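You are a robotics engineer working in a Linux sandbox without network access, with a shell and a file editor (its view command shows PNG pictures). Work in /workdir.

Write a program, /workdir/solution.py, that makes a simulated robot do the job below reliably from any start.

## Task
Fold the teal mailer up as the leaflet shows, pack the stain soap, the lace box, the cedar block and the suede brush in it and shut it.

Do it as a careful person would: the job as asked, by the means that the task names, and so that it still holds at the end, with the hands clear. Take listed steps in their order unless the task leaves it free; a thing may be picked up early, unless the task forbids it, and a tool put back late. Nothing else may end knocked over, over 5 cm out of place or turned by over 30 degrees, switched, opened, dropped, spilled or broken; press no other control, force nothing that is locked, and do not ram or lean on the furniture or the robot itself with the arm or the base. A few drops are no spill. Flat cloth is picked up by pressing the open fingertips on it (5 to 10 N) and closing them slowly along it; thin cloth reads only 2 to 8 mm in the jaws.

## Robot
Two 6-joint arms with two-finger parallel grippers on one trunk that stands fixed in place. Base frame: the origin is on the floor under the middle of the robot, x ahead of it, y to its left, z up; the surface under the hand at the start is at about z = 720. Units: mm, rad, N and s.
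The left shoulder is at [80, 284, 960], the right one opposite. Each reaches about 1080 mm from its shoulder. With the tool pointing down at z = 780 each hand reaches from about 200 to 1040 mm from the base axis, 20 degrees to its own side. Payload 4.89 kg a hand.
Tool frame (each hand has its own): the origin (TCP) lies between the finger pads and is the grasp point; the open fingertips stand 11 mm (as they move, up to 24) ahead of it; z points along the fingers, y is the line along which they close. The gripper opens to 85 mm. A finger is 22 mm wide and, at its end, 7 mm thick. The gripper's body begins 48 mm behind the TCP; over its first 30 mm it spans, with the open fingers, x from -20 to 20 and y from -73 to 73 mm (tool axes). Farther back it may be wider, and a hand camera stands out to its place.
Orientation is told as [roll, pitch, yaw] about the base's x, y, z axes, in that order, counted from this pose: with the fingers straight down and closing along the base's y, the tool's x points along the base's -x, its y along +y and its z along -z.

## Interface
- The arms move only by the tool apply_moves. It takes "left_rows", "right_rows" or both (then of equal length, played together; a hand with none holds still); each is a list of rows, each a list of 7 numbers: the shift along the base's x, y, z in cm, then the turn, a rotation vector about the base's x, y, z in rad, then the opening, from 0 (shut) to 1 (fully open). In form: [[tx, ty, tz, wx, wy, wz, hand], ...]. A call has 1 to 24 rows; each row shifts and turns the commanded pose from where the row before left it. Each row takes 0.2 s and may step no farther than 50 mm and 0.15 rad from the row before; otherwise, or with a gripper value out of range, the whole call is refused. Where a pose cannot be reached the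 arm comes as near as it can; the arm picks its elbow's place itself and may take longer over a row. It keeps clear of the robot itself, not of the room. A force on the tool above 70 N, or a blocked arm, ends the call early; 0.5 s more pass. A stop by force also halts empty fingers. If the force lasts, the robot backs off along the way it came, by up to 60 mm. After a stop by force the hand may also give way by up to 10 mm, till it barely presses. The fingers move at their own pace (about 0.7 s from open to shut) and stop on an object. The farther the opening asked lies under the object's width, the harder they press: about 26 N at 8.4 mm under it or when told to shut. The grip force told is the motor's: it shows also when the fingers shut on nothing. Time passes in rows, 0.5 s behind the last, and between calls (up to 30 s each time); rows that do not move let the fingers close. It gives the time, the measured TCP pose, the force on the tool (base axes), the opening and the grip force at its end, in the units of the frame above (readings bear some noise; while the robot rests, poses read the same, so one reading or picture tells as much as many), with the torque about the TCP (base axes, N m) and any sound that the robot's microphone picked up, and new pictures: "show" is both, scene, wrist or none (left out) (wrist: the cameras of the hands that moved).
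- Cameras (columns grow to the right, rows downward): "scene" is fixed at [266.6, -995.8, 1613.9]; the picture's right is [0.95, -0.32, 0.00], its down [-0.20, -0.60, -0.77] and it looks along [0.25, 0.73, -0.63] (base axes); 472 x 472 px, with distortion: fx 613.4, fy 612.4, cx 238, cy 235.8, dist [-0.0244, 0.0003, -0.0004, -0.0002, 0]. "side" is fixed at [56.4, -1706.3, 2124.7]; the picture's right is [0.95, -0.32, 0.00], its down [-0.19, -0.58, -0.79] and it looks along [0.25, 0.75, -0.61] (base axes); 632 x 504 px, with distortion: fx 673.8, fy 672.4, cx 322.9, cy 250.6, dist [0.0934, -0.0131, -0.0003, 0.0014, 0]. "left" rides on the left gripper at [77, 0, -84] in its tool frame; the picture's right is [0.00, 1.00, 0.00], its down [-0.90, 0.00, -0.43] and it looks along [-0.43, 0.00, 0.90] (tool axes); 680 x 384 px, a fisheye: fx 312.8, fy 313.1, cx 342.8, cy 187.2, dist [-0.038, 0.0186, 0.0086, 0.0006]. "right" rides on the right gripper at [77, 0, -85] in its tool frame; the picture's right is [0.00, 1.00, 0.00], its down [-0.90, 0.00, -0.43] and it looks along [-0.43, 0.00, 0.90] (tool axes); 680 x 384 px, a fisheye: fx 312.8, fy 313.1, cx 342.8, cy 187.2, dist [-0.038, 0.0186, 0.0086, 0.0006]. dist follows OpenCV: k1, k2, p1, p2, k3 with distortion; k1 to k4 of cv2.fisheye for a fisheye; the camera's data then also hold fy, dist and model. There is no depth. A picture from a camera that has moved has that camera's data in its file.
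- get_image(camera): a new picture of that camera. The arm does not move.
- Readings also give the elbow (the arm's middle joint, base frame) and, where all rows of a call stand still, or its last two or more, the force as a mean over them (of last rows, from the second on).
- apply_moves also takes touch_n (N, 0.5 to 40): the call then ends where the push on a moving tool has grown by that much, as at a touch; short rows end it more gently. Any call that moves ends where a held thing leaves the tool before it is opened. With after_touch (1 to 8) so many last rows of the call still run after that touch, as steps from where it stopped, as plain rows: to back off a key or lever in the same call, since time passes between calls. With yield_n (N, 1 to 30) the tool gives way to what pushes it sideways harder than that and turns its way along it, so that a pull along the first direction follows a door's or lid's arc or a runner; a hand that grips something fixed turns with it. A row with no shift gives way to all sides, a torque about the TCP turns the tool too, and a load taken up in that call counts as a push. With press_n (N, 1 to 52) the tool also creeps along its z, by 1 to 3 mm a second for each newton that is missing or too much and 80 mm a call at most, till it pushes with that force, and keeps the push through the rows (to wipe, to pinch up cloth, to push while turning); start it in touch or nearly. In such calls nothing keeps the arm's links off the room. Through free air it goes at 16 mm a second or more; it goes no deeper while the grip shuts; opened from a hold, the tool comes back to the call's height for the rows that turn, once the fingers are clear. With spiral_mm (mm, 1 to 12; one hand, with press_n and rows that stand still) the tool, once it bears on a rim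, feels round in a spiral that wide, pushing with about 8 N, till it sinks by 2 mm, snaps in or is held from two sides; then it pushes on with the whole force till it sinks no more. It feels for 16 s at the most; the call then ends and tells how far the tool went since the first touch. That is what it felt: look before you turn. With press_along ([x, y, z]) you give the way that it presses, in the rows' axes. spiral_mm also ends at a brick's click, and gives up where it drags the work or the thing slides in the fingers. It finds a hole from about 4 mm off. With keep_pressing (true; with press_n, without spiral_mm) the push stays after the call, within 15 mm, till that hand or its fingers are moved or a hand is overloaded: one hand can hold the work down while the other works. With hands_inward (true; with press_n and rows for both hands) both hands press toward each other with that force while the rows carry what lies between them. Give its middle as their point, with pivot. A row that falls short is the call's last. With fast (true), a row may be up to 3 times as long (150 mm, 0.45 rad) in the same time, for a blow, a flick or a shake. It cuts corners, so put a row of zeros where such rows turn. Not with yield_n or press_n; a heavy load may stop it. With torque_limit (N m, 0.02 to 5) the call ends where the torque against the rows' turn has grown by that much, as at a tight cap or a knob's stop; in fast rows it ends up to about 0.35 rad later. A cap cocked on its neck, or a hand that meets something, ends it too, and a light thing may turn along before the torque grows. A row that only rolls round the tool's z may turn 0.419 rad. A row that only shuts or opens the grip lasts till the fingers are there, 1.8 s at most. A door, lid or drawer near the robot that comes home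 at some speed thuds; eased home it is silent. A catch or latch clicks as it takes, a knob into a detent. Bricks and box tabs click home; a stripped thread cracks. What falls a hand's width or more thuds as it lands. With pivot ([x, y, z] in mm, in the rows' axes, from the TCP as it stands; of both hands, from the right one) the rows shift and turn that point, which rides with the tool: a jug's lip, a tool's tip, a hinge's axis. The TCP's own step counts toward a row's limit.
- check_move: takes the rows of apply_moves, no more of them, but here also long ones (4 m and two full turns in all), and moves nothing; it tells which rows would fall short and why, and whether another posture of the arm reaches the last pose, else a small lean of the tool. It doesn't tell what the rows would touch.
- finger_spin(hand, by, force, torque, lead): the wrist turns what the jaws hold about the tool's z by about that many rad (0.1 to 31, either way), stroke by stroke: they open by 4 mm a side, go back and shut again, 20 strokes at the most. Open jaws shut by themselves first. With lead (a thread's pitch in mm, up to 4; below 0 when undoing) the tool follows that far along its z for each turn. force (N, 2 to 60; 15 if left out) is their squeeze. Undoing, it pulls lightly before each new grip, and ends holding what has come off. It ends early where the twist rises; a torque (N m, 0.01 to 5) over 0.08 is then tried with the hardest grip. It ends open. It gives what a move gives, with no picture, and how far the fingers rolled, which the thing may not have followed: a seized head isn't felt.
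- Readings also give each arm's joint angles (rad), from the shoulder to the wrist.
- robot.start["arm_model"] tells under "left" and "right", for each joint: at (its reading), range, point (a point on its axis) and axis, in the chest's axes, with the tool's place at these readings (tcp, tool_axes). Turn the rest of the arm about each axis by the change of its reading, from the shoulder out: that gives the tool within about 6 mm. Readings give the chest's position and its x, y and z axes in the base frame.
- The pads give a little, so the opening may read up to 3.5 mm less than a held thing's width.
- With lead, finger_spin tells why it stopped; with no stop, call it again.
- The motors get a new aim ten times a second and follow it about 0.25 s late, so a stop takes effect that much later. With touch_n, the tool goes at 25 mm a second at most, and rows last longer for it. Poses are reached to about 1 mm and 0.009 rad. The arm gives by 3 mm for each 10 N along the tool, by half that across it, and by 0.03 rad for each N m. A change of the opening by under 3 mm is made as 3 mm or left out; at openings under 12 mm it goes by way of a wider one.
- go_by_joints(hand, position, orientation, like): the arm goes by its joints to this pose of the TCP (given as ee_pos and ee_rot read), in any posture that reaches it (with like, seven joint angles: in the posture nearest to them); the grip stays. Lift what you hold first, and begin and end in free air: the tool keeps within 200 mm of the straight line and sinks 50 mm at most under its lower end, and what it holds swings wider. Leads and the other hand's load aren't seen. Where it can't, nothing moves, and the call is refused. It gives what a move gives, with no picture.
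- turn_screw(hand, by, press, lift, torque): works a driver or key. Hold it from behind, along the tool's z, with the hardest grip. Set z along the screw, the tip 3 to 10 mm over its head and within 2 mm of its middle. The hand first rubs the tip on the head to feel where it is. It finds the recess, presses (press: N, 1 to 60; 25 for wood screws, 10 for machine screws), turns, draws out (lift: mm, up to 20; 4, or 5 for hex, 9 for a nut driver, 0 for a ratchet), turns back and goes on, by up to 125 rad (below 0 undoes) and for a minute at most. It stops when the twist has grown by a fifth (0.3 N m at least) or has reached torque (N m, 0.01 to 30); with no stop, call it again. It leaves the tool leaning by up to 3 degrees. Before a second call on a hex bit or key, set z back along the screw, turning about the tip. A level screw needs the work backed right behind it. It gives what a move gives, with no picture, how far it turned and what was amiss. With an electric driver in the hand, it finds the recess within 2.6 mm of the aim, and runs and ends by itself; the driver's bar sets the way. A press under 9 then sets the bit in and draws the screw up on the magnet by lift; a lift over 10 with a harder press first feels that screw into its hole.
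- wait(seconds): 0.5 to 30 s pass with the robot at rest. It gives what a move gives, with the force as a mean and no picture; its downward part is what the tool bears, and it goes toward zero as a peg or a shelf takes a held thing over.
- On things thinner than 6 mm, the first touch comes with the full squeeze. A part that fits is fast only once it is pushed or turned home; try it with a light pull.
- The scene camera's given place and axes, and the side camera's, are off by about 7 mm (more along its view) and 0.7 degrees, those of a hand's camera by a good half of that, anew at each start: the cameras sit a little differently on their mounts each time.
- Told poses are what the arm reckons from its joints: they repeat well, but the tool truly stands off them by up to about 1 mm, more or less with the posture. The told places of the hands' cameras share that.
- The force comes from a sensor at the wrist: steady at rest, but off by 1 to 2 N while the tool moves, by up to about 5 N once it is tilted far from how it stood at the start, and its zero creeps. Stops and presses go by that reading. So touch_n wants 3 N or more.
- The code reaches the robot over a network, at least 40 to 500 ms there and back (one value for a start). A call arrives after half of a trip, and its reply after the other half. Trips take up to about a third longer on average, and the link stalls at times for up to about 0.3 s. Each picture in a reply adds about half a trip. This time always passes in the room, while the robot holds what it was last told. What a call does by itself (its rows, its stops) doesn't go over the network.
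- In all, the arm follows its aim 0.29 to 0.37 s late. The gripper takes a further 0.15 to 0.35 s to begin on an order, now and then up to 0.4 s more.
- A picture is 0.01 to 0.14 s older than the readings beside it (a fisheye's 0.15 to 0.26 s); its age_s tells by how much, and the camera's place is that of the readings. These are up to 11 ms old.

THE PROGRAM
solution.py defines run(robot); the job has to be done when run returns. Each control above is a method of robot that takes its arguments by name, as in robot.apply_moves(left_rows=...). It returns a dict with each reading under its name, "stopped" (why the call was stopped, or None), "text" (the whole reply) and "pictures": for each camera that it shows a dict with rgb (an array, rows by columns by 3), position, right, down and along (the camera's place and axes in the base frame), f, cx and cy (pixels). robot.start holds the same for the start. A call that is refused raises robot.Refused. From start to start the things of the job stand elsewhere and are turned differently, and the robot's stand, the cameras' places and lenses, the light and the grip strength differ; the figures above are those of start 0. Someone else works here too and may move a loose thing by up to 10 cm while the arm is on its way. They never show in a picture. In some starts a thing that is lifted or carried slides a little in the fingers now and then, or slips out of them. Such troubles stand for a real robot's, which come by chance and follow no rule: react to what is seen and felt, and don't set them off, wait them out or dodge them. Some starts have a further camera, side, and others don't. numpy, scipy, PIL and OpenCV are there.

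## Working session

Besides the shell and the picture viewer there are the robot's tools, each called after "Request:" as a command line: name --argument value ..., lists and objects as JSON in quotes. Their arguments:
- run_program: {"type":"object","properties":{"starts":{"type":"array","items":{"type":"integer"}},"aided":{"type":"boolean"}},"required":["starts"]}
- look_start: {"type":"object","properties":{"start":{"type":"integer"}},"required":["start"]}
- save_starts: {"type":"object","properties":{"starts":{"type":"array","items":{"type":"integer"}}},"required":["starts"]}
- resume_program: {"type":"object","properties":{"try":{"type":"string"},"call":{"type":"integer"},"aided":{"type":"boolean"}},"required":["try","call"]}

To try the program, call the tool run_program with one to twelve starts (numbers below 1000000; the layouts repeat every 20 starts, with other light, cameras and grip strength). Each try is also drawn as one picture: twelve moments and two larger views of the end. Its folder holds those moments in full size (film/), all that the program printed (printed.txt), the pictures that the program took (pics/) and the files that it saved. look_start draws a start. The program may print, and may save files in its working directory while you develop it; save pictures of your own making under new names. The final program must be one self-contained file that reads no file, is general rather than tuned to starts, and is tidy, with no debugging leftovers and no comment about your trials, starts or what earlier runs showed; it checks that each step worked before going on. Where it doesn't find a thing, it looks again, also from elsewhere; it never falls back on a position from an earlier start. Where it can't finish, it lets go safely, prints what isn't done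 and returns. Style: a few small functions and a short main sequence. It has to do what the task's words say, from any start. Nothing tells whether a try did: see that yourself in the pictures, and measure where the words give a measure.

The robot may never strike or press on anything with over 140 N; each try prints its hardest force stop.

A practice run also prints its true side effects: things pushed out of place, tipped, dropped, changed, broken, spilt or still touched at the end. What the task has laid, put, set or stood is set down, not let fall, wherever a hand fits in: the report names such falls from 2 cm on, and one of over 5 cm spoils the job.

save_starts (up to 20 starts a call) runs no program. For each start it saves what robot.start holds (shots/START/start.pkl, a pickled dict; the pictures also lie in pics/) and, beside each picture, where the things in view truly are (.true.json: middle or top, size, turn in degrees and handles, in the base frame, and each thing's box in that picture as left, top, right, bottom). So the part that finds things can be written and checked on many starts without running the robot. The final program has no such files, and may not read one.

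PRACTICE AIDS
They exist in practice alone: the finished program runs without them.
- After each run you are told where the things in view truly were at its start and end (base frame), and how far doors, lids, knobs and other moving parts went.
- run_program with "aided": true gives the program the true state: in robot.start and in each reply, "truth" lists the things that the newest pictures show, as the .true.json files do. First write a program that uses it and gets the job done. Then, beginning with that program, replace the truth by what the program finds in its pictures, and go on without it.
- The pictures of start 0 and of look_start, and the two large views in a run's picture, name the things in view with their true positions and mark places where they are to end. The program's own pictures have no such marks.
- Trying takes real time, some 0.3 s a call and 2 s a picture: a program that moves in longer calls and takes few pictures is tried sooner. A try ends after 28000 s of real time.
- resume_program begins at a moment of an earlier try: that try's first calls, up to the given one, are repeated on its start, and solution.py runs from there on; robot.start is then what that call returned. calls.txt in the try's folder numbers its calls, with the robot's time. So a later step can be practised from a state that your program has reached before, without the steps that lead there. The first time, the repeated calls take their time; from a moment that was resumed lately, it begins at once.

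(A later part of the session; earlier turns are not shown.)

```bash
cd /workdir; ls; cat src/motion.py; cat src/job.py
```

```text
__pycache__
exp
lg
mk
out
pics
runs
shots
sim
solution.py
src
start0
tools
import re

import cv2
import numpy as np
from scipy.spatial.transform import Rotation

LEFT, RIGHT = -1, 1
NAME = {LEFT: "left", RIGHT: "right"}
U, V, Z = np.eye(3)
DOWN = np.diag([-1.0, 1.0, -1.0])
OPEN = 85.0


class Failed(Exception):
    """A step that cannot be finished."""


def turn(axis, degrees):
    return Rotation.from_rotvec(np.radians(degrees) * np.asarray(axis, float)).as_matrix()


def polar(first, second, degrees):
    """The unit vector that lies so many degrees from the first towards the second."""
    return first * np.cos(np.radians(degrees)) + second * np.sin(np.radians(degrees))


def finger_reach(gap):
    """How far the fingertips stand ahead of the TCP at this opening."""
    return np.sqrt(57.5 ** 2 - (gap / 2 - 5.5) ** 2) - 33


class Frame:
    """A place and heading on the table: for the mailer u runs along it, v to the lid, z up."""

    def __init__(self, origin, yaw):
        self.origin, self.yaw, self.axes = np.array(origin, float), yaw, turn(Z, yaw)

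    def world(self, point):
        return self.origin + np.asarray(point) @ self.axes.T

    def local(self, point):
        return (np.asarray(point) - self.origin) @ self.axes

    def pose(self, tip, gap=0.0, yaw=0.0, lean=0 * U, pad=0 * U):
        """A hand pose with the fingertips' middle, or the tip of the pad on side `pad`, at `tip`.

        At yaw 0 the fingers close along u. The hand's body leans towards `lean` (degrees)."""
        axes = turn(np.cross(Z, lean), 1) @ turn(Z, 90 + yaw) @ DOWN
        offset = axes @ [0, np.sign(axes[:, 1] @ pad) * gap / 2, finger_reach(gap)]
        return self.world(tip - offset), self.axes @ axes, gap


class Hands:
    """Moves both hands through lists of poses (TCP, axes, opening)."""

    def __init__(self, robot):
        self.robot, self.reply = robot, robot.start
        self.aim = {side: self.pose(side) for side in NAME}

    def read(self, side, what):
        return np.array(self.reply[f"{NAME[side]}_{what}"], float)

    def pose(self, side):
        axes = Rotation.from_euler("xyz", self.read(side, "ee_rot")).as_matrix() @ DOWN
        return self.read(side, "ee_pos"), axes, float(np.clip(self.read(side, "finger_gap"), 0, OPEN))

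    def force(self, side):
        return self.read(side, "contact_force")

    def move(self, ways, step=45.0, **options):
        """Plays the hands' ways together. True if a touch ended them."""
        rows, legs = {side: [] for side in ways}, []
        for leg in range(max(map(len, ways.values()))):
            steps = {}
            for side, way in ways.items():
                (p0, r0, g0), (p1, r1, g1) = self.aim[side], way[min(leg, len(way) - 1)]
                steps[side] = p1 - p0, Rotation.from_matrix(r1 @ r0.T).as_rotvec(), g0, g1
                self.aim[side] = p1, r1, g1
            count = 1 + int(max(max(np.linalg.norm(d) / step, np.linalg.norm(w) / 0.145)
                                for d, w, _, _ in steps.values()))
            legs += [leg] * count
            for side, (d, w, g0, g1) in steps.items():
                rows[side] += [[*(d / count / 10).tolist(), *(w / count).tolist(), float(g / OPEN)]
                               for g in np.linspace(g0, g1, count + 1)[1:]]
        for first in range(0, len(legs), 24):
            part = {NAME[side] + "_rows": rows[side][first:first + 24] for side in ways}
            self.reply = self.robot.apply_moves(**part, **options)
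            note(self.reply)
            why = self.reply["stopped"]
            if why:
                self.aim = {side: (*self.pose(side)[:2], self.aim[side][2]) for side in NAME}
                if "as was asked" in why:
                    return True
                if "left the tool" not in why:
                    raise Failed(why)
                leg = legs[first + int(re.search(r"row (\d+)", why).group(1)) - 1]
                return self.move({side: way[min(leg, len(way) - 1):] for side, way in ways.items()}, step, **options)
        return False

    def go(self, side, *poses, **options):
        return self.move({side: poses}, **options)

    def shifted(self, side, shift, gap=None):
        position, axes, opening = self.aim[side]
        return position + shift, axes, opening if gap is None else gap

    def push(self, side, way, newtons, zero):
        """Moves a hand on along `way` until it pushes that hard. False if it meets nothing."""
        for _ in range(8):
            missing = newtons + (self.force(side) - zero) @ way
            if missing < 0.08 * newtons:
                return True
            self.go(side, self.shifted(side, way * min(0.3 * missing + 0.3, 4)))
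        return False

    def wait(self, seconds):
        self.reply = self.robot.wait(seconds=seconds)


def above(pose, height):
    return pose[0] + height * Z, pose[1], pose[2]


def chain(start, out, *links):
    """The end of a row of panels, each given as (length, fold angle), that lay flat along `out`."""
    angles = np.cumsum([angle for _, angle in links])
    return start + sum(length * polar(out, Z, angle) for (length, _), angle in zip(links, angles))


def between(*keys, count=6):
    """Evenly spread steps from each key to the next."""
    return np.vstack([keys[0]] + [np.linspace(a, b, count + 1)[1:] for a, b in zip(keys, keys[1:])])


class Job:
    def __init__(self, robot):
        self.hands = Hands(robot)
        self.box = None

    def rest(self, side):
        """Where a hand waits, beside and above the mailer."""
        return self.box.pose(side * 230 * U - 40 * V + 190 * Z, OPEN, side * 45)

    def pin(self, side, pose, newtons):
        """Presses the mailer on the table with the fingertips."""
        hands = self.hands
        hands.go(side, above(pose, 6))
        zero = hands.force(side)
        hands.go(side, above(pose, -0.13 * newtons), step=6)
        if not hands.push(side, -Z, newtons, zero):
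            raise Failed("no hold on the mailer")

    def peel(self, side, grip, hinge, out, length, yaw):
        """Butts a finger pad against a flat panel's edge and lifts the panel by friction."""
        hands, box = self.hands, self.box

        def pad(reach, height, angle=0):
            return box.pose(hinge * [1, 1, 0] + height * Z + reach * polar(out, Z, angle), 64, yaw, 7 * out, out)

        def reach(pose):
            return (pose[0] - pad(0, 0)[0]) @ box.axes @ out

        hands.move({side: [pad(length + 9, 80), pad(length + 9, 6)], -side: [above(grip, 80), above(grip, 6)]})
        zero = hands.force(side)
        hands.go(side, pad(length + 9, -5), touch_n=4)
        low = (hands.aim[side][0] - pad(0, 0)[0])[2] - 0.8
        self.pin(-side, grip, 32)
        hands.go(side, pad(length + 9, low), pad(length - 6, low), step=5)
        if not hands.push(side, box.axes @ -out, 17, zero):
            raise Failed("the finger missed the panel's edge")
        dbg(self, 'pushed')
        shift = reach(hands.pose(side)) + 2 - length
        radius = reach(hands.aim[side]) - shift
        self.box = box = Frame(box.world(shift * out), box.yaw)
        hands.go(side, *[pad(radius, low, a) for a in range(5, 61, 5)])
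        dbg(self, 'arc')
        hands.go(side, pad(length + 4, 4, 50), pad(length + 15, 4, 35), step=15)
        dbg(self, 'peeled')

    def front_wall(self, side):
        hands, hinge = self.hands, np.array([side * 30, -61.5, 1.5])
        self.peel(side, self.box.pose(28 * V + 10 * Z, OPEN, 0, 42 * V), hinge, -V, 57.5, side * 90)

        def finger(point):
            return self.box.pose(point - 7 * V, 0, side * 90, -15 * V + side * 10 * U)

        hands.go(side, finger(hinge - 72 * V + 40 * Z), finger(hinge - 68 * V + 3 * Z), step=12)
        hands.go(side, *[finger(chain(hinge, -V, (54, a)) - 15 * Z) for a in range(20, 81, 10)],
                 *[finger(chain(hinge, -V, (45, a), (3, -90))) for a in range(90, 141, 5)])
        dbg(self, 'over')
        hands.wait(10)
        dbg(self, 'held')
        hands.go(side, *[finger(chain(hinge, -V, (47, a), (3, -90))) for a in (120, 100, 80, 60)], finger(hinge - 30 * V + 90 * Z))
        dbg(self, 'front done')

    def carry(self, side, *frames):
        """Takes the mailer by its front wall and slides it through the frames."""
        def pinch(frame, gap):
            return frame.pose(-62 * V + 28 * Z, gap, side * 90)

        self.hands.go(side, above(pinch(self.box, 50), 70), pinch(self.box, 50), pinch(self.box, 0), pinch(self.box, 0))
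        dbg(self, 'pinched')
        self.hands.go(side, *[pinch(frame, 0) for frame in frames], step=20)
        self.box = frames[-1]
        self.hands.go(side, pinch(self.box, 40), pinch(self.box, 40), above(pinch(self.box, 40), 70))
        dbg(self, 'carried')

    def back_wall(self):
        hands, box = self.hands, self.box
        grip, hinge = box.pose(15 * V - 30 * U + 7 * Z, OPEN, 0, -22 * V), np.array([-40, 61.5, 1.5])
        self.peel(RIGHT, grip, hinge + 177.8 * V, V, 50.7, 90)
        box = self.box

        def finger(point, lean=8):
            return box.pose(point + 7 * V, 0, 90, lean * V + 10 * U)

        grip = box.pose(-178 * U + 7 * Z, OPEN, -90, -22 * U)
        hands.move({LEFT: [hands.shifted(LEFT, 80 * Z), above(grip, 80), above(grip, 6)],
                    RIGHT: [finger(hinge + 240 * V + 50 * Z), finger(hinge + 236 * V + 4 * Z)]})
        self.pin(LEFT, grip, 30)
        dbg(self, 'behind')
        way = []
        for wall, lid, tuck in between((0, 0, 20), (0, 0, 48), (30, 8, 42), (70, 10, 40), (110, 10, 40), count=5):
            edge = chain(hinge, V, (58.2, wall), (119.6, lid), (50.7, tuck))
            way.append(finger(edge - 16 * polar(V, Z, max(90, wall + lid + tuck)), min(25, 8 + wall / 4)))
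        hands.go(RIGHT, *way)
        dbg(self, 'raised')
        hands.go(RIGHT, finger(hinge + 40 * V + 235 * Z, 25), finger(hinge + 170 * V + 190 * Z, 30), finger(hinge + 130 * V + 90 * Z, 50))
        dbg(self, 'let go')
        way = [finger(chain(hinge + 20 * U, V, (46, a), (4, -90)) - 5 * V + 3 * Z, 50) for a in range(34, 147, 8)]
        hands.go(RIGHT, *way)
        dbg(self, 'over')
        hands.wait(10)
        dbg(self, 'held')
        hands.go(RIGHT, *way[:2:-2], finger(hinge + 80 * V + 60 * U + 70 * Z, 45), box.pose(200 * U + 100 * V + 120 * Z, 0, 90, 20 * U))
        dbg(self, 'back done')

    def floor_grip(self, side):
        """A hold on the floor that leaves the far side free."""
        return self.box.pose(side * 20 * U - 5 * V + 8 * Z, 20, side * 90, side * 25 * U)

    def ears(self, side):
        hands, box = self.hands, self.box
        out, grip = side * U, self.floor_grip(-side)
        hands.move({side: [hands.shifted(side, 70 * Z), box.pose(190 * out - 40 * V + 90 * Z, 0, side * 90, 40 * out)],
                    -side: [hands.shifted(-side, 90 * Z + box.axes @ -V * 15), above(grip, 90), above(grip, 6)]})
        self.pin(-side, grip, 25)
        for end in (-1, 1):
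            hinge, inward = 95 * out + end * 65 * V + 22 * Z, -end * V

            def finger(angle, radius=40):
                face = polar(out, inward, angle - 90)
                clear = 8 * abs(face @ U) + 7 * abs(face @ V) + 1
                return box.pose(hinge + radius * polar(out, inward, angle) + clear * face, 0, side * 90,
                                40 * out + 28 * max(0, face @ inward) * inward)

            way = [finger(a) for a in range(-15, 181, 15)]
            hands.go(side, finger(20, 85), finger(-10, 85), *way)
            dbg(self, 'ear')
            hands.wait(2)
            hands.go(side, *way[-2:5:-2], finger(55, 60))
            dbg(self, 'ear done')

    def nudge(self, side):
        """Sets the front and back wall upright again after the ears have pressed them outwards."""
        box = self.box
        for end, lean in ((1, 45), (-1, 15)):
            hinge = side * 60 * U + end * 61.5 * V + 1.5 * Z
            way = [box.pose(chain(hinge, end * V, (44, a)) + end * 9 * V, 0, side * 90, end * lean * V + side * 20 * U)
                   for a in (42, 65, 88)]
            around = box.pose(side * 175 * U + end * 100 * V + 70 * Z, 0, side * 90, side * 30 * U + end * lean / 2 * V)
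            self.hands.go(side, around, *way, way[-1], way[0], around)
            dbg(self, 'nudged')

    def side_wall(self, side):
        hands, box = self.hands, self.box
        out = side * U
        base = 98.3 * out + 1.5 * Z
        self.peel(side, self.floor_grip(-side), base + 61.7 * out, out, 58, 0)
        box = self.box

        def finger(point, gap, lean=8):
            return box.pose(point, gap, 0, lean * out, -out)

        hands.go(side, finger(base + 140 * out + 45 * Z, 0), finger(base + 133 * out + 3 * Z, 0))
        way = []
        for wall, top, gap in between((0, 20, 0), (0, 48, 0), (45, 50, 20), (90, 55, 55), count=5):
            edge = chain(base, out, (58.4, wall), (6.7, top / 2), (54.6, top / 2))
            way.append(finger(edge - 16 * polar(out, Z, max(90, wall + top)) + 8 * out, gap))
        hands.go(side, *way)
        dbg(self, 'raised')
        for keys in (((62, 95, 55), (53, 80, 55), (48, 64, 55), (48, 45, 52), (55, 28, 45)), ((65, 22, 35), (75, 18, 25), (85, 16, 15), (90, 16, 10), (95, 16, 0), (95, 16, 0))):
            hands.go(side, *[finger(u * out + z * Z, gap, 8 * (z > 40)) for u, z, gap in keys], step=8)
            dbg(self, 'roll')
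        hands.go(side, finger(85 * out + 16 * Z, 20, 0), finger(85 * out + 16 * Z, 20, 0), finger(85 * out + 90 * Z, 20, 0))
        dbg(self, 'side done')
```

```bash
cd /workdir; cat src/dev.py; cat mk; cat lg; cat exp/f1.py; cat exp/f2.py; cat sim/go.py; cat sim/t1.py sim/t2.py sim/t3.py
```

```text
import builtins
np.set_printoptions(precision=1, suppress=True, linewidth=200)
TRUTH = {}
def log(*a):
    if LOCAL: builtins.print(*a)
    else:
        with open('log.txt', 'a') as f: builtins.print(*a, file=f)
def short(k):
    k = k.replace('teal mailer ', '')
    return ''.join(w[0] for w in k.split()).upper() if k != 'lid' else 'LID'
def dbg(job, tag, cams=(), az=None):
    h = job.hands; T = {t['name']: t for t in h.reply.get('truth') or []} if LOCAL else {}
    if not LOCAL:
        for c in cams or DBG.get(tag, ()):
            T.update({t['name']: t for t in h.robot.get_image(camera=c).get('truth') or []})
    TRUTH.update(T); b = job.box; s = '%-10s t=%.0f' % (tag, h.reply['time'])
    for side in NAME:
        p, R, g = h.pose(side); s += ' |%s %s F%s g%.0f' % (NAME[side][0], b.local(p + R[:, 2] * finger_reach(g)).round().astype(int), h.force(side) @ b.axes, g)
    if 'teal mailer' in T:
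        m = T['teal mailer']; s += ' |box %s %.1f tilt %.0f' % (b.local(m['centre'])[:2], m['yaw'] - b.yaw, m['tilt'])
    s += ' ' + ' '.join('%s=%.0f' % (short(k), t['now']) for k, t in sorted(T.items()) if 'now' in t and abs(t['now']) > 1)
    if 'click' in h.reply['text']: s += ' CLICK'
    log(s)
    if LOCAL:
        h.robot.tag = tag
        for v in VIEWS.get(tag, ()): h.robot.snap(tag, *v)
def see(job):
    r = job.hands.robot
    T = {t['name']: t for t in r.start.get('truth') or []} if job.box is None else {}
    if not T or 'teal mailer' not in T:
        for c in ('scene', 'right', 'left', 'side'):
            T.update({t['name']: t for t in r.get_image(camera=c).get('truth') or []})
            if 'teal mailer' in T: break
    TRUTH.update(T)
    if 'teal mailer' in T:
        m = T['teal mailer']; job.box = Frame([*m['centre'][:2], 720], m['yaw'])
LOCAL = False; VIEWS = {}; DBG = {}
def note(r):
    if r['stopped'] and 'as was asked' not in r['stopped']: log('   STOP', r['stopped'])
    for l in r['text'].split('\n'):
        if l and not re.match(r'(time|left_|right_|chest|stopped|truth|pictures?)', l): log('   NOTE t=%.0f' % r['time'], l[:200])
#!/bin/bash
cat src/motion.py src/job.py src/dev.py exp/$1.py > solution.py; python3 -m py_compile solution.py
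#!/bin/bash
D=$(ls -d /workdir/runs/* | tail -1); echo $D; cat $(find $D -name log.txt); tail -5 $D/printed.txt
DBG={'front done':['right'],'raised':['scene'],'back done':['scene'],'ear done':['scene']}
def run(robot):
    j=Job(robot); see(j); h=j.hands
    j.front_wall()
    h.move({RIGHT:[j.rest(RIGHT)],LEFT:[h.shifted(LEFT,70*Z)]})
    see(j)
    j.slide(LEFT,lambda f:f.pose(3*Z,OPEN,0),Frame([410,-80,720],-90))
    h.go(LEFT,j.rest(LEFT)); see(j); dbg(j,'slid')
    j.back_wall()
    h.go(LEFT,h.shifted(LEFT,70*Z)); see(j)
    j.ears(1); j.ears(-1)
    h.move({RIGHT:[h.shifted(RIGHT,70*Z)],LEFT:[h.shifted(LEFT,70*Z)]})
    dbg(j,'end',('scene','side','left','right'))
def run(robot):
    j=Job(robot); see(j); h=j.hands; b=j.box
    # reverse bending of the back wall
    h.go(LEFT,h.shifted(LEFT,20*Z),b.pose(-178*U+20*Z,OPEN,-90,-22*U)); j.pin(LEFT,b.pose(-178*U+7*Z,OPEN,-90,-22*U),25)
    hinge=np.array([40,61.5,1.5])
    fi=lambda a:b.pose(chain(hinge,V,(45,a),(2,90))-7*V,0,90,-45*V+10*U)
    fo=lambda a:b.pose(chain(hinge,V,(46,a),(4,-90))+2*V+3*Z,0,90,50*V+10*U)
    h.go(RIGHT,b.pose(150*U+0*V+120*Z,0,90,20*U),fi(120))
    dbg(j,'start',('right',))
    for a in (72,65,55):
        h.go(RIGHT,fi(90),fi(a)); dbg(j,'back %d'%a,('right',))
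        h.go(RIGHT,fi(110)); dbg(j,'free',('right',))
    h.go(RIGHT,b.pose(170*U+0*V+90*Z,0,90,40*U),b.pose(170*U+130*V+70*Z,0,90,40*V+20*U),above(fo(40),10))
    for a in (80,92):
        h.go(RIGHT,fo(60),fo(a)); dbg(j,'fwd %d'%a,('right',))
        h.go(RIGHT,fo(50)); dbg(j,'free',('right',))
    h.go(RIGHT,b.pose(190*U+130*V+70*Z,0,90,40*V+20*U),b.pose(185*U+60*Z,OPEN,90),b.pose(185*U+9*Z,OPEN,90))
    z=h.force(RIGHT); j.pin(RIGHT,b.pose(185*U+3*Z,OPEN,90),8)
    for k in range(3):
        h.go(RIGHT,h.shifted(RIGHT,b.axes@U*6),step=3); log('finger on card',(h.force(RIGHT)-z)@b.axes)
    h.go(LEFT,h.shifted(LEFT,40*Z))
    for n in (8,20):
        h.push(RIGHT,-Z,n,z)
        for k in range(2):
            h.go(RIGHT,h.shifted(RIGHT,b.axes@U*20),step=10); log('card on table',(h.force(RIGHT)-z)@b.axes); dbg(j,'drag',('right',))
import sys,pickle,os; sys.path.insert(0,'/workdir/sim')
from fake import Fake
def setup(load=None,views={},**kw):
    G={}
    exec(''.join(open(f'/workdir/src/{n}.py').read() for n in('motion','job','dev')),G); G['LOCAL']=True; G['VIEWS']=views
    r=Fake(**kw)
    if load: r.load(pickle.load(open(f'/workdir/sim/{load}.pkl','rb')))
    j=G['Job'](r); G['see'](j); return G,r,j
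def finish(r,save=None,nc=4):
    if save: pickle.dump(r.save(),open(f'/workdir/sim/{save}.pkl','wb'))
    for k,v in r.hits.items(): print('  HIT',k,v)
    if r.frames: r.film('/workdir/out/m.png',nc)
from go import *
G,r,j=setup(views={k:[(90,0,(0,80,110),.85)] for k in('arc','over','front done','behind','raised','let go','back done')})
globals().update({k:G[k] for k in 'LEFT RIGHT Z U V Frame'.split()}); h=j.hands
try:
    j.front_wall(1); h.move({RIGHT:[j.rest(RIGHT)],LEFT:[h.shifted(LEFT,90*Z)]}); j.carry(LEFT,Frame([410,-80,720],-90)); j.back_wall(); h.go(LEFT,h.shifted(LEFT,20*Z))
finally: finish(r,'s1',5)
from go import *
G,r,j=setup('s1',views={'ear':[(0,90,(0,0,0),1)],'ear done':[(0,90,(0,0,0),1)]})
try: j.ears(1); j.ears(-1); j.nudge(-1); j.hands.go(1,j.hands.shifted(1,20*G['Z']))
finally: finish(r,'s2',4)
from go import *
G,r,j=setup('s2',views={k:[(0,0,(-70,0,80),1.2)] for k in('arc','raised','roll','side done')})
try: j.side_wall(-1); j.side_wall(1)
finally: finish(r,'s3',5)
```

```bash
cd /workdir; cat sim/fake.py; cat tools/cam.py; cat tools/mont.py; ls runs runs/013_start7 runs/013_start7/pics shots/0 shots/0/pics
```

```text
"""Rough local stand-in for the robot: two floating compliant grippers, card with plastic creases."""
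import numpy as np, mujoco, cv2, copy
from scipy.spatial.transform import Rotation as Rot
DOWN=np.diag([-1.,1,-1])
def rectp(u0,u1,v0,v1): return [(u0,v0),(u1,v0),(u1,v1),(u0,v1)]
def panels():
    P=[('floor',None,(0,0),None,rectp(-98.2,98.2,-61.5,61.5),0),
       ('front wall','floor',(0,-61.5),(-1,0),rectp(-95,95,-119,-61.5),190),
       ('back wall','floor',(0,61.5),(1,0),rectp(-95,95,61.5,119.7),190),
       ('lid','back wall',(0,119.7),(1,0),rectp(-87,87,119.7,239.3),174),
       ('tuck flap','lid',(0,239.3),(1,0),[(-82,239.3),(82,239.3),(82,272),(77,284),(65,290),(-65,290),(-77,284),(-82,272)],164)]
    for s,n in((1,'right'),(-1,'left')):
        m=lambda L,t=1:[(s*u,t*v) for u,v in L]
        ear=[(95,65.1),(148,65.1),(151,67),(151,102),(127,115),(95,118)]
        P+=[(n+' front ear','front wall',(s*95,-90),(0,-s),m(ear,-1),54),
            (n+' back ear','back wall',(s*95,90),(0,-s),m(ear),54),
            (n+' outer wall','floor',(s*98.3,0),(0,-s),m(rectp(98.3,156.7,-61.5,61.5)),123),
            (n+' wall top',n+' outer wall',(s*156.7,0),(0,-s),m(rectp(156.7,163.4,-58,58)),116),
            (n+' inner wall',n+' wall top',(s*163.4,0),(0,-s),m([(163.4,-58),(218,-55),(218,55),(163.4,58)]),116),
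            (n+' lid wing','lid',(s*87,175),(0,-s),m([(87,122),(97,125),(107,132),(116,142),(124,153),(130,164),(134,172),(134,214),(87,231)]),109)]
    return P
f=lambda *a:' '.join('%.6g'%x for x in a)
def ext(gap):
    y=37-(85-gap)/2; return 11+np.sqrt(57.5**2-y*y)-44
class Refused(Exception): pass
class Fake:
    Refused=Refused
    def __init__(s,pos=(464,-100),yaw=-90,mu_t=.45,mu_f=.6,mu_c=.45,my=.95,seed=0,goods=None,noise=.3):
        s.P=panels(); s.rng=np.random.default_rng(seed); s.noise=noise
        assets=''
        def body(n):
            nonlocal assets
            p=[q for q in s.P if q[0]==n][0]; o=np.array(p[2]); pts=np.array(p[4])-o
            assets+=f'<mesh name="{n}" vertex="{f(*[c for q in pts for z in(-1.5,1.5) for c in(q[0]/1e3,q[1]/1e3,z/1e3)])}"/>'
            if len(pts)==4 and 'inner' not in n:
                g=f'type="box" pos="{f(*pts.mean(0)/1e3,0)}" size="{f(*np.ptp(pts,axis=0)/2e3,.0015)}"'
            else: g=f'type="mesh" mesh="{n}"'
            if p[1] is None: x=f'<body name="{n}" pos="{f(pos[0]/1e3,pos[1]/1e3,.7215)}" euler="0 0 {yaw}"><freejoint name="box"/>'
            else:
                po=np.array([q for q in s.P if q[0]==p[1]][0][2])
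                x=f'<body name="{n}" pos="{f(*(o-po)/1e3,0)}"><joint name="{n}" axis="{f(*p[3],0)}" range="-100 178" armature="2e-5" damping="{p[5]*2e-5}" stiffness="1" frictionloss="1e-5" solreffriction=".002 1" solimpfriction=".999 .9999 .001"/>'
            x+=f'<geom name="{n}" {g} density="170" friction="{mu_c}" contype="1" conaffinity="7"/>'
            if 'inner' in n: x+=f'<site name="{n}" pos="{f(np.sign(o[0])*.0546,0,0)}"/>'
            if n=='floor': x+='<site name="rs" pos=".0916 0 .0038"/><site name="ls" pos="-.0916 0 .0038"/>'
            return x+''.join(body(q[0]) for q in s.P if q[1]==n)+'</body>'
        card=body('floor'); hands=''; eq=''; act=''
        for h,bit,oth in(('left',2,4),('right',4,2)):
            G=lambda n,a:f'<geom name="{h} {n}" {a} contype="{bit}" conaffinity="{oth|1}" priority="1" friction="{mu_f}" mass="0.001"/>'
            x=f'<body name="{h}" gravcomp="1"><inertial pos="0 0 0" mass="1" diaginertia=".003 .003 .003"/>'
            for i,a in enumerate(('1 0 0','0 1 0','0 0 1')): x+=f'<joint name="{h}{i}" type="slide" axis="{a}" stiffness="{(5500,5500,3500)[i]}" damping="150"/>'
            x+=f'<joint name="{h}b" type="ball" stiffness="33" damping=".8"/>'
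            x+=G('palm','type="box" pos="0 0 -.075" size=".02 .036 .027"')+G('body','type="cylinder" pos="0 0 -.175" size=".038 .095"')
            x+=G('cam','type="box" pos=".0815 0 -.098" size=".0165 .016 .016"')+G('arm','type="box" pos=".05 0 -.117" size=".035 .012 .004"')+G('box2','type="box" pos="-.045 0 -.101" size=".012 .017 .019"')
            x+=G('wrist','type="sphere" pos="0 0 -.242" size=".06"')
            for k,t in(('a',1),('b',-1)):
                x+=f'<body name="{h}{k}" gravcomp="1"><inertial pos="0 0 0" mass=".1" diaginertia="1e-4 1e-4 1e-4"/><joint name="{h}{k}y" type="slide" axis="0 {t} 0" damping="60" range="0 .0427"/><joint name="{h}{k}z" type="slide" axis="0 0 1" stiffness="50000" damping="100"/>'
                x+=G(k+'pad',f'type="box" pos="0 {t*.0035} -.01875" size=".011 .0035 .01875"')
                vs=[(xx,t*y,-z) for xx in(-.0135,.0135) for y,z in((.004,.034),(.009,.034),(.030,.047),(.030,.056),(.004,.049))]
                assets+=f'<mesh name="{h}{k}f" vertex="{f(*np.ravel(vs))}"/>'
                x+=G(k+'fol',f'type="mesh" mesh="{h}{k}f"')+'</body>'
                x+=G(k+'link','type="box" pos=".001 .001 0" euler="10 0 0" size=".02 .005 .033"')+G(k+'coup','type="box" pos=".001 .001 0" euler="10 0 0" size=".0135 .005 .033"')
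                act+=f'<position name="{h}{k}" joint="{h}{k}y" kp="6000" forcerange="-26 26"/>'
            eq+=f'<joint joint1="{h}ay" joint2="{h}by" solref=".004 1" solimp=".99 .999 .001"/>'
            hands+=x+'</body>'
        s.goods=goods or {}
        gx=''.join(f'<body name="{n}" pos="{f(*np.array(p)/1e3)}" euler="0 0 {yw}"><freejoint/><geom name="{n}" type="box" size="{f(*np.array(sz)/2e3)}" mass=".035" friction=".5" contype="1" conaffinity="7"/></body>' for n,(p,yw,sz) in s.goods.items())
        xml=f'''<mujoco><option timestep=".001" integrator="implicitfast" cone="elliptic" impratio="10" noslip_iterations="0"><flag multiccd="enable"/></option>
        <default><geom solref=".004 1" solimp=".98 .999 .0005"/></default><asset>{assets}</asset><worldbody>
        <geom name="table" type="plane" pos="0 0 .72" size="2 2 .1" friction="{mu_t}" contype="1" conaffinity="7"/>{card}{hands}{gx}</worldbody>
        <equality>{eq}<connect name="right" site1="right inner wall" site2="rs" active="false" solref=".01 1"/><connect name="left" site1="left inner wall" site2="ls" active="false" solref=".01 1"/></equality><actuator>{act}</actuator></mujoco>'''
        s.m=mujoco.MjModel.from_xml_string(xml); s.d=mujoco.MjData(s.m); m=s.m
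        s.hn=[p[0] for p in s.P[1:]]; s.hj=np.array([m.joint(n).id for n in s.hn]); s.hq=m.jnt_qposadr[s.hj]
        s.My=np.array([p[5] for p in s.P[1:]])*my*1e-3; s.mx=np.zeros(len(s.hn)); s.rest=np.zeros(len(s.hn))
        s.cmd={'left':(np.array([500,400,1000.]),DOWN.copy()),'right':(np.array([500,-400,1000.]),DOWN.copy())}; s.g={'left':85.,'right':85.}; s.gc=dict(s.g)
        for h in s.cmd:
            s.aim(h,*s.cmd[h]); a=m.joint(h+'0').qposadr[0]; s.d.qpos[a:a+7]=m.qpos_spring[a:a+7]
            for k in 'ab': s.d.joint(h+k+'y').qpos=.0425; s.d.joint(h+k+'z').qpos=.011
        s.hits={}; s.frames=[]; s.tag=''; s.sound=[]; s.fmax=0
        for i in range(10): s.tick()
        s.start=s.reply(None,True)
    def aim(s,h,p,R):
        a=s.m.joint(h+'0').qposadr[0]; s.m.qpos_spring[a:a+3]=p/1e3; s.m.qpos_spring[a+3:a+7]=np.roll(Rot.from_matrix(R).as_quat(),1)
    def gap(s,h): return 1e3*float(s.d.joint(h+'ay').qpos[0]+s.d.joint(h+'by').qpos[0])
    def tick(s):
        m,d=s.m,s.d
        th=np.degrees(d.qpos[s.hq]); s.mx=np.maximum(s.mx,abs(th))
        rng=np.maximum(10,s.mx*(1-.53*(1-np.exp(-s.mx/28)))*np.minimum(1,s.mx/20)); e=np.maximum(0,th-s.rest)
        s.rest+=np.sign(e)*np.maximum(0,abs(e)-rng)+np.sign(e)*np.maximum(0,abs(e)-.87*rng)*.02/5
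        w=np.minimum(1,s.mx/50); k=s.My*(1-.38*w)/np.radians(rng); fr=.19*s.My*w; m.dof_frictionloss[m.jnt_dofadr[s.hj]]=fr+1e-5; m.jnt_stiffness[s.hj]=k; m.qpos_spring[s.hq]=np.radians(s.rest)-fr/k
        for h in s.g:
            s.g[h]+=np.clip(s.gc[h]-s.g[h],-2.4,2.4); gap=np.clip(s.gap(h),0,85); e=ext(gap)
            for k,t in(('a',1),('b',-1)):
                d.actuator(h+k).ctrl=s.g[h]/2e3-(.005 if s.gc[h]<1 and s.g[h]<1 else 0); m.qpos_spring[m.joint(h+k+'z').qposadr[0]]=e/1e3
                for n,A,B in(('link',(gap/2+8,e-44),(13,-77)),('coup',(gap/2+26,e-51),(57+11*gap/85,-62-22*gap/85))):
                    g=m.geom(f'{h} {k}{n}'); A=np.array(A); B=np.array(B); c=(A+B)/2; v=A-B; an=-np.arctan2(t*v[0],v[1])
                    g.pos=[0,t*c[0]/1e3,c[1]/1e3]; g.size[2]=np.hypot(*v)/2e3+.002; g.quat=[np.cos(an/2),np.sin(an/2),0,0]
            if not d.eq_active[m.equality(h).id] and np.linalg.norm(d.site(h+' inner wall').xpos-d.site(h[0]+'s').xpos)<.002 and d.time>1:
                d.eq_active[m.equality(h).id]=1; s.sound.append('click')
        m.opt.disableflags|=mujoco.mjtDisableBit.mjDSBL_MIDPHASE
        mujoco.mj_step(m,d,20); mujoco.mj_rnePostConstraint(m,d)
        F=np.zeros(6)
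        for i in range(d.ncon):
            a,b=m.geom(d.contact[i].geom1).name,m.geom(d.contact[i].geom2).name
            ha,hb=[x.split()[-1] in('palm','body','cam','arm','box2','wrist') or x[-3:] in('fol','ink','oup') for x in(a,b)]
            if ha or hb or (a.endswith('pad') and b.endswith('pad')):
                mujoco.mj_contactForce(m,d,i,F)
                if F[0]>.05: k=(s.tag,a,b); s.hits[k]=max(s.hits.get(k,0),round(F[0],1))
    def force(s,h): return sum(s.d.cfrc_ext[s.m.body(h+k).id][3:] for k in('','a','b')).copy()
    def pose(s,h): b=s.d.body(h); return b.xpos*1e3,b.xmat.reshape(3,3).copy()
    def truth(s):
        b=s.d.body('floor'); R=b.xmat.reshape(3,3)
        T=[dict(name='teal mailer',centre=list(b.xpos*1e3),yaw=np.degrees(np.arctan2(R[1,0],R[0,0])),tilt=np.degrees(np.arccos(min(1,R[2,2]))))]
        T+=[dict(name='teal mailer '+n,now=np.degrees(s.d.qpos[q])) for n,q in zip(s.hn,s.hq)]
        for n,g in s.goods.items():
            b=s.d.body(n); R=b.xmat.reshape(3,3); T.append(dict(name=n,centre=list(b.xpos*1e3),yaw=np.degrees(np.arctan2(R[1,0],R[0,0])),size=g[2]))
        return T
    def reply(s,stopped,pics):
        r=dict(time=s.d.time,stopped=stopped,text=' '.join(s.sound),pictures={c:None for c in('left','right','scene','side')},truth=s.truth()); s.sound=[]
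        for h in s.cmd:
            p,R=s.pose(h); r[h+'_ee_pos']=list(p); r[h+'_ee_rot']=list(Rot.from_matrix(R@DOWN).as_euler('xyz'))
            r[h+'_contact_force']=list(s.force(h)); r[h+'_finger_gap']=s.gap(h)
        return r
    def apply_moves(s,left_rows=None,right_rows=None,touch_n=None,show=None):
        rows={h:r for h,r in(('left',left_rows),('right',right_rows)) if r}; N=len(next(iter(rows.values()))); assert N<=24
        F0={h:s.force(h) for h in rows}; stopped=None; off={h:s.rng.normal(size=3)*s.noise for h in rows}
        for i in range(N):
            n=10; base=dict(s.cmd)
            for h,r in rows.items():
                assert np.linalg.norm(r[i][:3])<=5 and np.linalg.norm(r[i][3:6])<=.15; s.gc[h]=85*r[i][6]
                if touch_n: n=max(n,int(np.linalg.norm(r[i][:3])*10/.5))
            for k in range(1,n+1):
                for h,r in rows.items():
                    s.cmd[h]=(base[h][0]+np.array(r[i][:3])*10*k/n,Rot.from_rotvec(np.array(r[i][3:6])*k/n).as_matrix()@base[h][1])
                    s.aim(h,s.cmd[h][0]+off[h],s.cmd[h][1])
                s.tick()
                for h in rows:
                    F=s.force(h); s.fmax=max(s.fmax,np.linalg.norm(F))
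                    if touch_n and np.linalg.norm(F-F0[h])>touch_n: stopped='touch, as was asked'
                    if np.linalg.norm(F)>70: stopped='force'
                if stopped: break
            if stopped: break
            if not any(any(r[i][:6]) for r in rows.values()):
                while any(abs(s.g[h]-s.gc[h])>.1 for h in s.g): s.tick()
        if stopped:
            for h in s.cmd: s.cmd[h]=s.pose(h); s.aim(h,*s.cmd[h])
        for k in range(25): s.tick()
        return s.reply(stopped,show)
    def wait(s,seconds):
        for k in range(int(seconds*50)): s.tick()
        return s.reply(None,0)
    def get_image(s,camera): return s.reply(None,1)
    def save(s):
        s.cmd={h:s.pose(h) for h in s.cmd}
        return dict(q=s.d.qpos.copy(),t=s.d.time,eq=s.d.eq_active.copy(),mx=s.mx.copy(),rest=s.rest.copy(),cmd=copy.deepcopy(s.cmd),g=dict(s.g),gc=dict(s.gc))
    def load(s,S):
        s.d.qpos[:]=S['q']; s.d.time=S['t']; s.d.eq_active[:]=S['eq']; s.mx=S['mx'].copy(); s.rest=S['rest'].copy(); s.cmd=copy.deepcopy(S['cmd']); s.g=dict(S['g']); s.gc=dict(S['gc'])
        for h in s.cmd: s.aim(h,*s.cmd[h])
        s.tick(); s.start=s.reply(None,1)
    def snap(s,label='',az=0,el=0,at=(0,0,90),sc=1.1,size=(400,330)):
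        """az 0: looking along +v; az 90: from the right, looking along -u"""
        m,d=s.m,s.d; b=d.body('floor'); B=Rot.from_euler('z',np.arctan2(b.xmat[3],b.xmat[0])).as_matrix(); o=np.r_[b.xpos[:2]*1e3,720]
        V=Rot.from_euler('XZ',[el,-az],degrees=True).as_matrix(); im=np.full((size[1],size[0],3),255,np.uint8); L=[]
        for i in range(1,m.ngeom):
            t=m.geom_type[i]; z=m.geom_size[i]
            if t==7: k=m.geom_dataid[i]; v=m.mesh_vert[m.mesh_vertadr[k]:m.mesh_vertadr[k]+m.mesh_vertnum[k]]
            elif t==6: v=np.array([[a,b_,c] for a in(-1,1) for b_ in(-1,1) for c in(-1,1)])*z
            elif t==5: v=np.array([[z[0]*np.cos(a),z[0]*np.sin(a),c*z[1]] for a in np.arange(12)*np.pi/6 for c in(-1,1)])
            else: v=np.array([[np.cos(a)*np.cos(c),np.sin(a)*np.cos(c),np.sin(c)] for a in np.arange(12)*np.pi/6 for c in np.arange(-3,4)*np.pi/6])*z[0]
            q=(((v@d.geom_xmat[i].reshape(3,3).T+d.geom_xpos[i])*1e3-o)@B-at)@V.T; n=m.geom(i).name
            col=(170,150,20) if n in s.hn or n=='floor' else (0,140,220) if n in s.goods else (60,60,220) if n.startswith('right') else (70,70,70)
            L.append((-q[:,1].mean(),cv2.convexHull((np.c_[size[0]/2+q[:,0]*sc,size[1]/2-q[:,2]*sc]*8).astype(np.int32)),col))
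        for _,hull,col in sorted(L,key=lambda x:x[0]):
            ov=im.copy(); cv2.fillConvexPoly(ov,hull,col,cv2.LINE_AA,3); im=cv2.addWeighted(ov,.25,im,.75,0); cv2.polylines(im,[hull],True,col,1,cv2.LINE_AA,3)
        cv2.putText(im,label,(3,13),0,.45,(0,0,0)); cv2.rectangle(im,(0,0),size,(0,0,0)); s.frames.append(im)
    def film(s,path,nc=4):
        F=s.frames+[np.zeros_like(s.frames[0])]*(-len(s.frames)%nc)
        cv2.imwrite(path,np.vstack([np.hstack(F[i:i+nc]) for i in range(0,len(F),nc)]))
import json,numpy as np,cv2
from PIL import Image
def load(p):
    d=json.load(open(p.replace('.png','.json')))
    d['rgb']=np.array(Image.open(p).convert('RGB'))
    for k in ('position','right','down','along','dist'): d[k]=np.array(d[k],float)
    return d
def project(c,P):
    Q=(np.asarray(P,float)-c['position'])@np.array([c['right'],c['down'],c['along']]).T
    k=c['dist']
    if c['model']=='fisheye':
        r=np.hypot(Q[...,0],Q[...,1])+1e-9; th=np.arctan2(r,Q[...,2]); t2=th*th
        td=th*(1+t2*(k[0]+t2*(k[1]+t2*(k[2]+t2*k[3]))))
        x,y=Q[...,0]*td/r,Q[...,1]*td/r
    else:
        x,y=Q[...,0]/Q[...,2],Q[...,1]/Q[...,2]; r2=x*x+y*y
        g=1+r2*(k[0]+r2*(k[1]+r2*k[4]))
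        x,y=x*g+2*k[2]*x*y+k[3]*(r2+2*x*x),y*g+k[2]*(r2+2*y*y)+2*k[3]*x*y
    return np.stack([c['f']*x+c['cx'],c['fy']*y+c['cy']],-1)
def rect(c,o,ex,ey,xs,ys):
    X,Y=np.meshgrid(xs,ys); P=np.array(o)+X[...,None]*np.array(ex)+Y[...,None]*np.array(ey)
    uv=project(c,P).astype(np.float32)
    return cv2.remap(c['rgb'],uv[...,0],uv[...,1],cv2.INTER_CUBIC)
import sys
from PIL import Image,ImageDraw
out=sys.argv[1]; nc=int(sys.argv[2]); sc=float(sys.argv[3]); fs=sys.argv[4:]
ims=[Image.open(f).convert('RGB') for f in fs]
ims=[i.resize((int(i.width*sc),int(i.height*sc)),Image.LANCZOS) for i in ims]
w=max(i.width for i in ims);h=max(i.height for i in ims)
M=Image.new('RGB',(w*nc,h*((len(ims)+nc-1)//nc)))
for i,im in enumerate(ims):
    ImageDraw.Draw(im).text((3,3),fs[i].split('/')[-1],fill=(255,0,0))
    M.paste(im,(w*(i%nc),h*(i//nc)))
M.save(out)
runs:
002_start6
003_start7
004_start7
005_start7
006_start7
007_start7
008_start7
009_start7
010_start7
011_start7
012_start7
013_start7
014_start7

runs/013_start7:
calls.txt
film
film.png
log.txt
pics
printed.txt
solution.py

runs/013_start7/pics:
000_left.json
000_left.png
000_right.json
000_right.png
000_scene.json
000_scene.png
000_side.json
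000_side.png
025_right.json
025_right.png
027_scene.json
027_scene.png
037_scene.json
037_scene.png
063_scene.json
063_scene.png
070_scene.json
070_scene.png
072_scene.json
072_scene.png
085_scene.json
085_scene.png
090_scene.json
090_scene.png

shots/0:
pics
start.pkl

shots/0/pics:
000_left.json
000_left.png
000_left.true.json
000_right.json
000_right.png
000_right.true.json
000_scene.json
000_scene.png
000_scene.true.json
000_side.json
000_side.png
000_side.true.json
```

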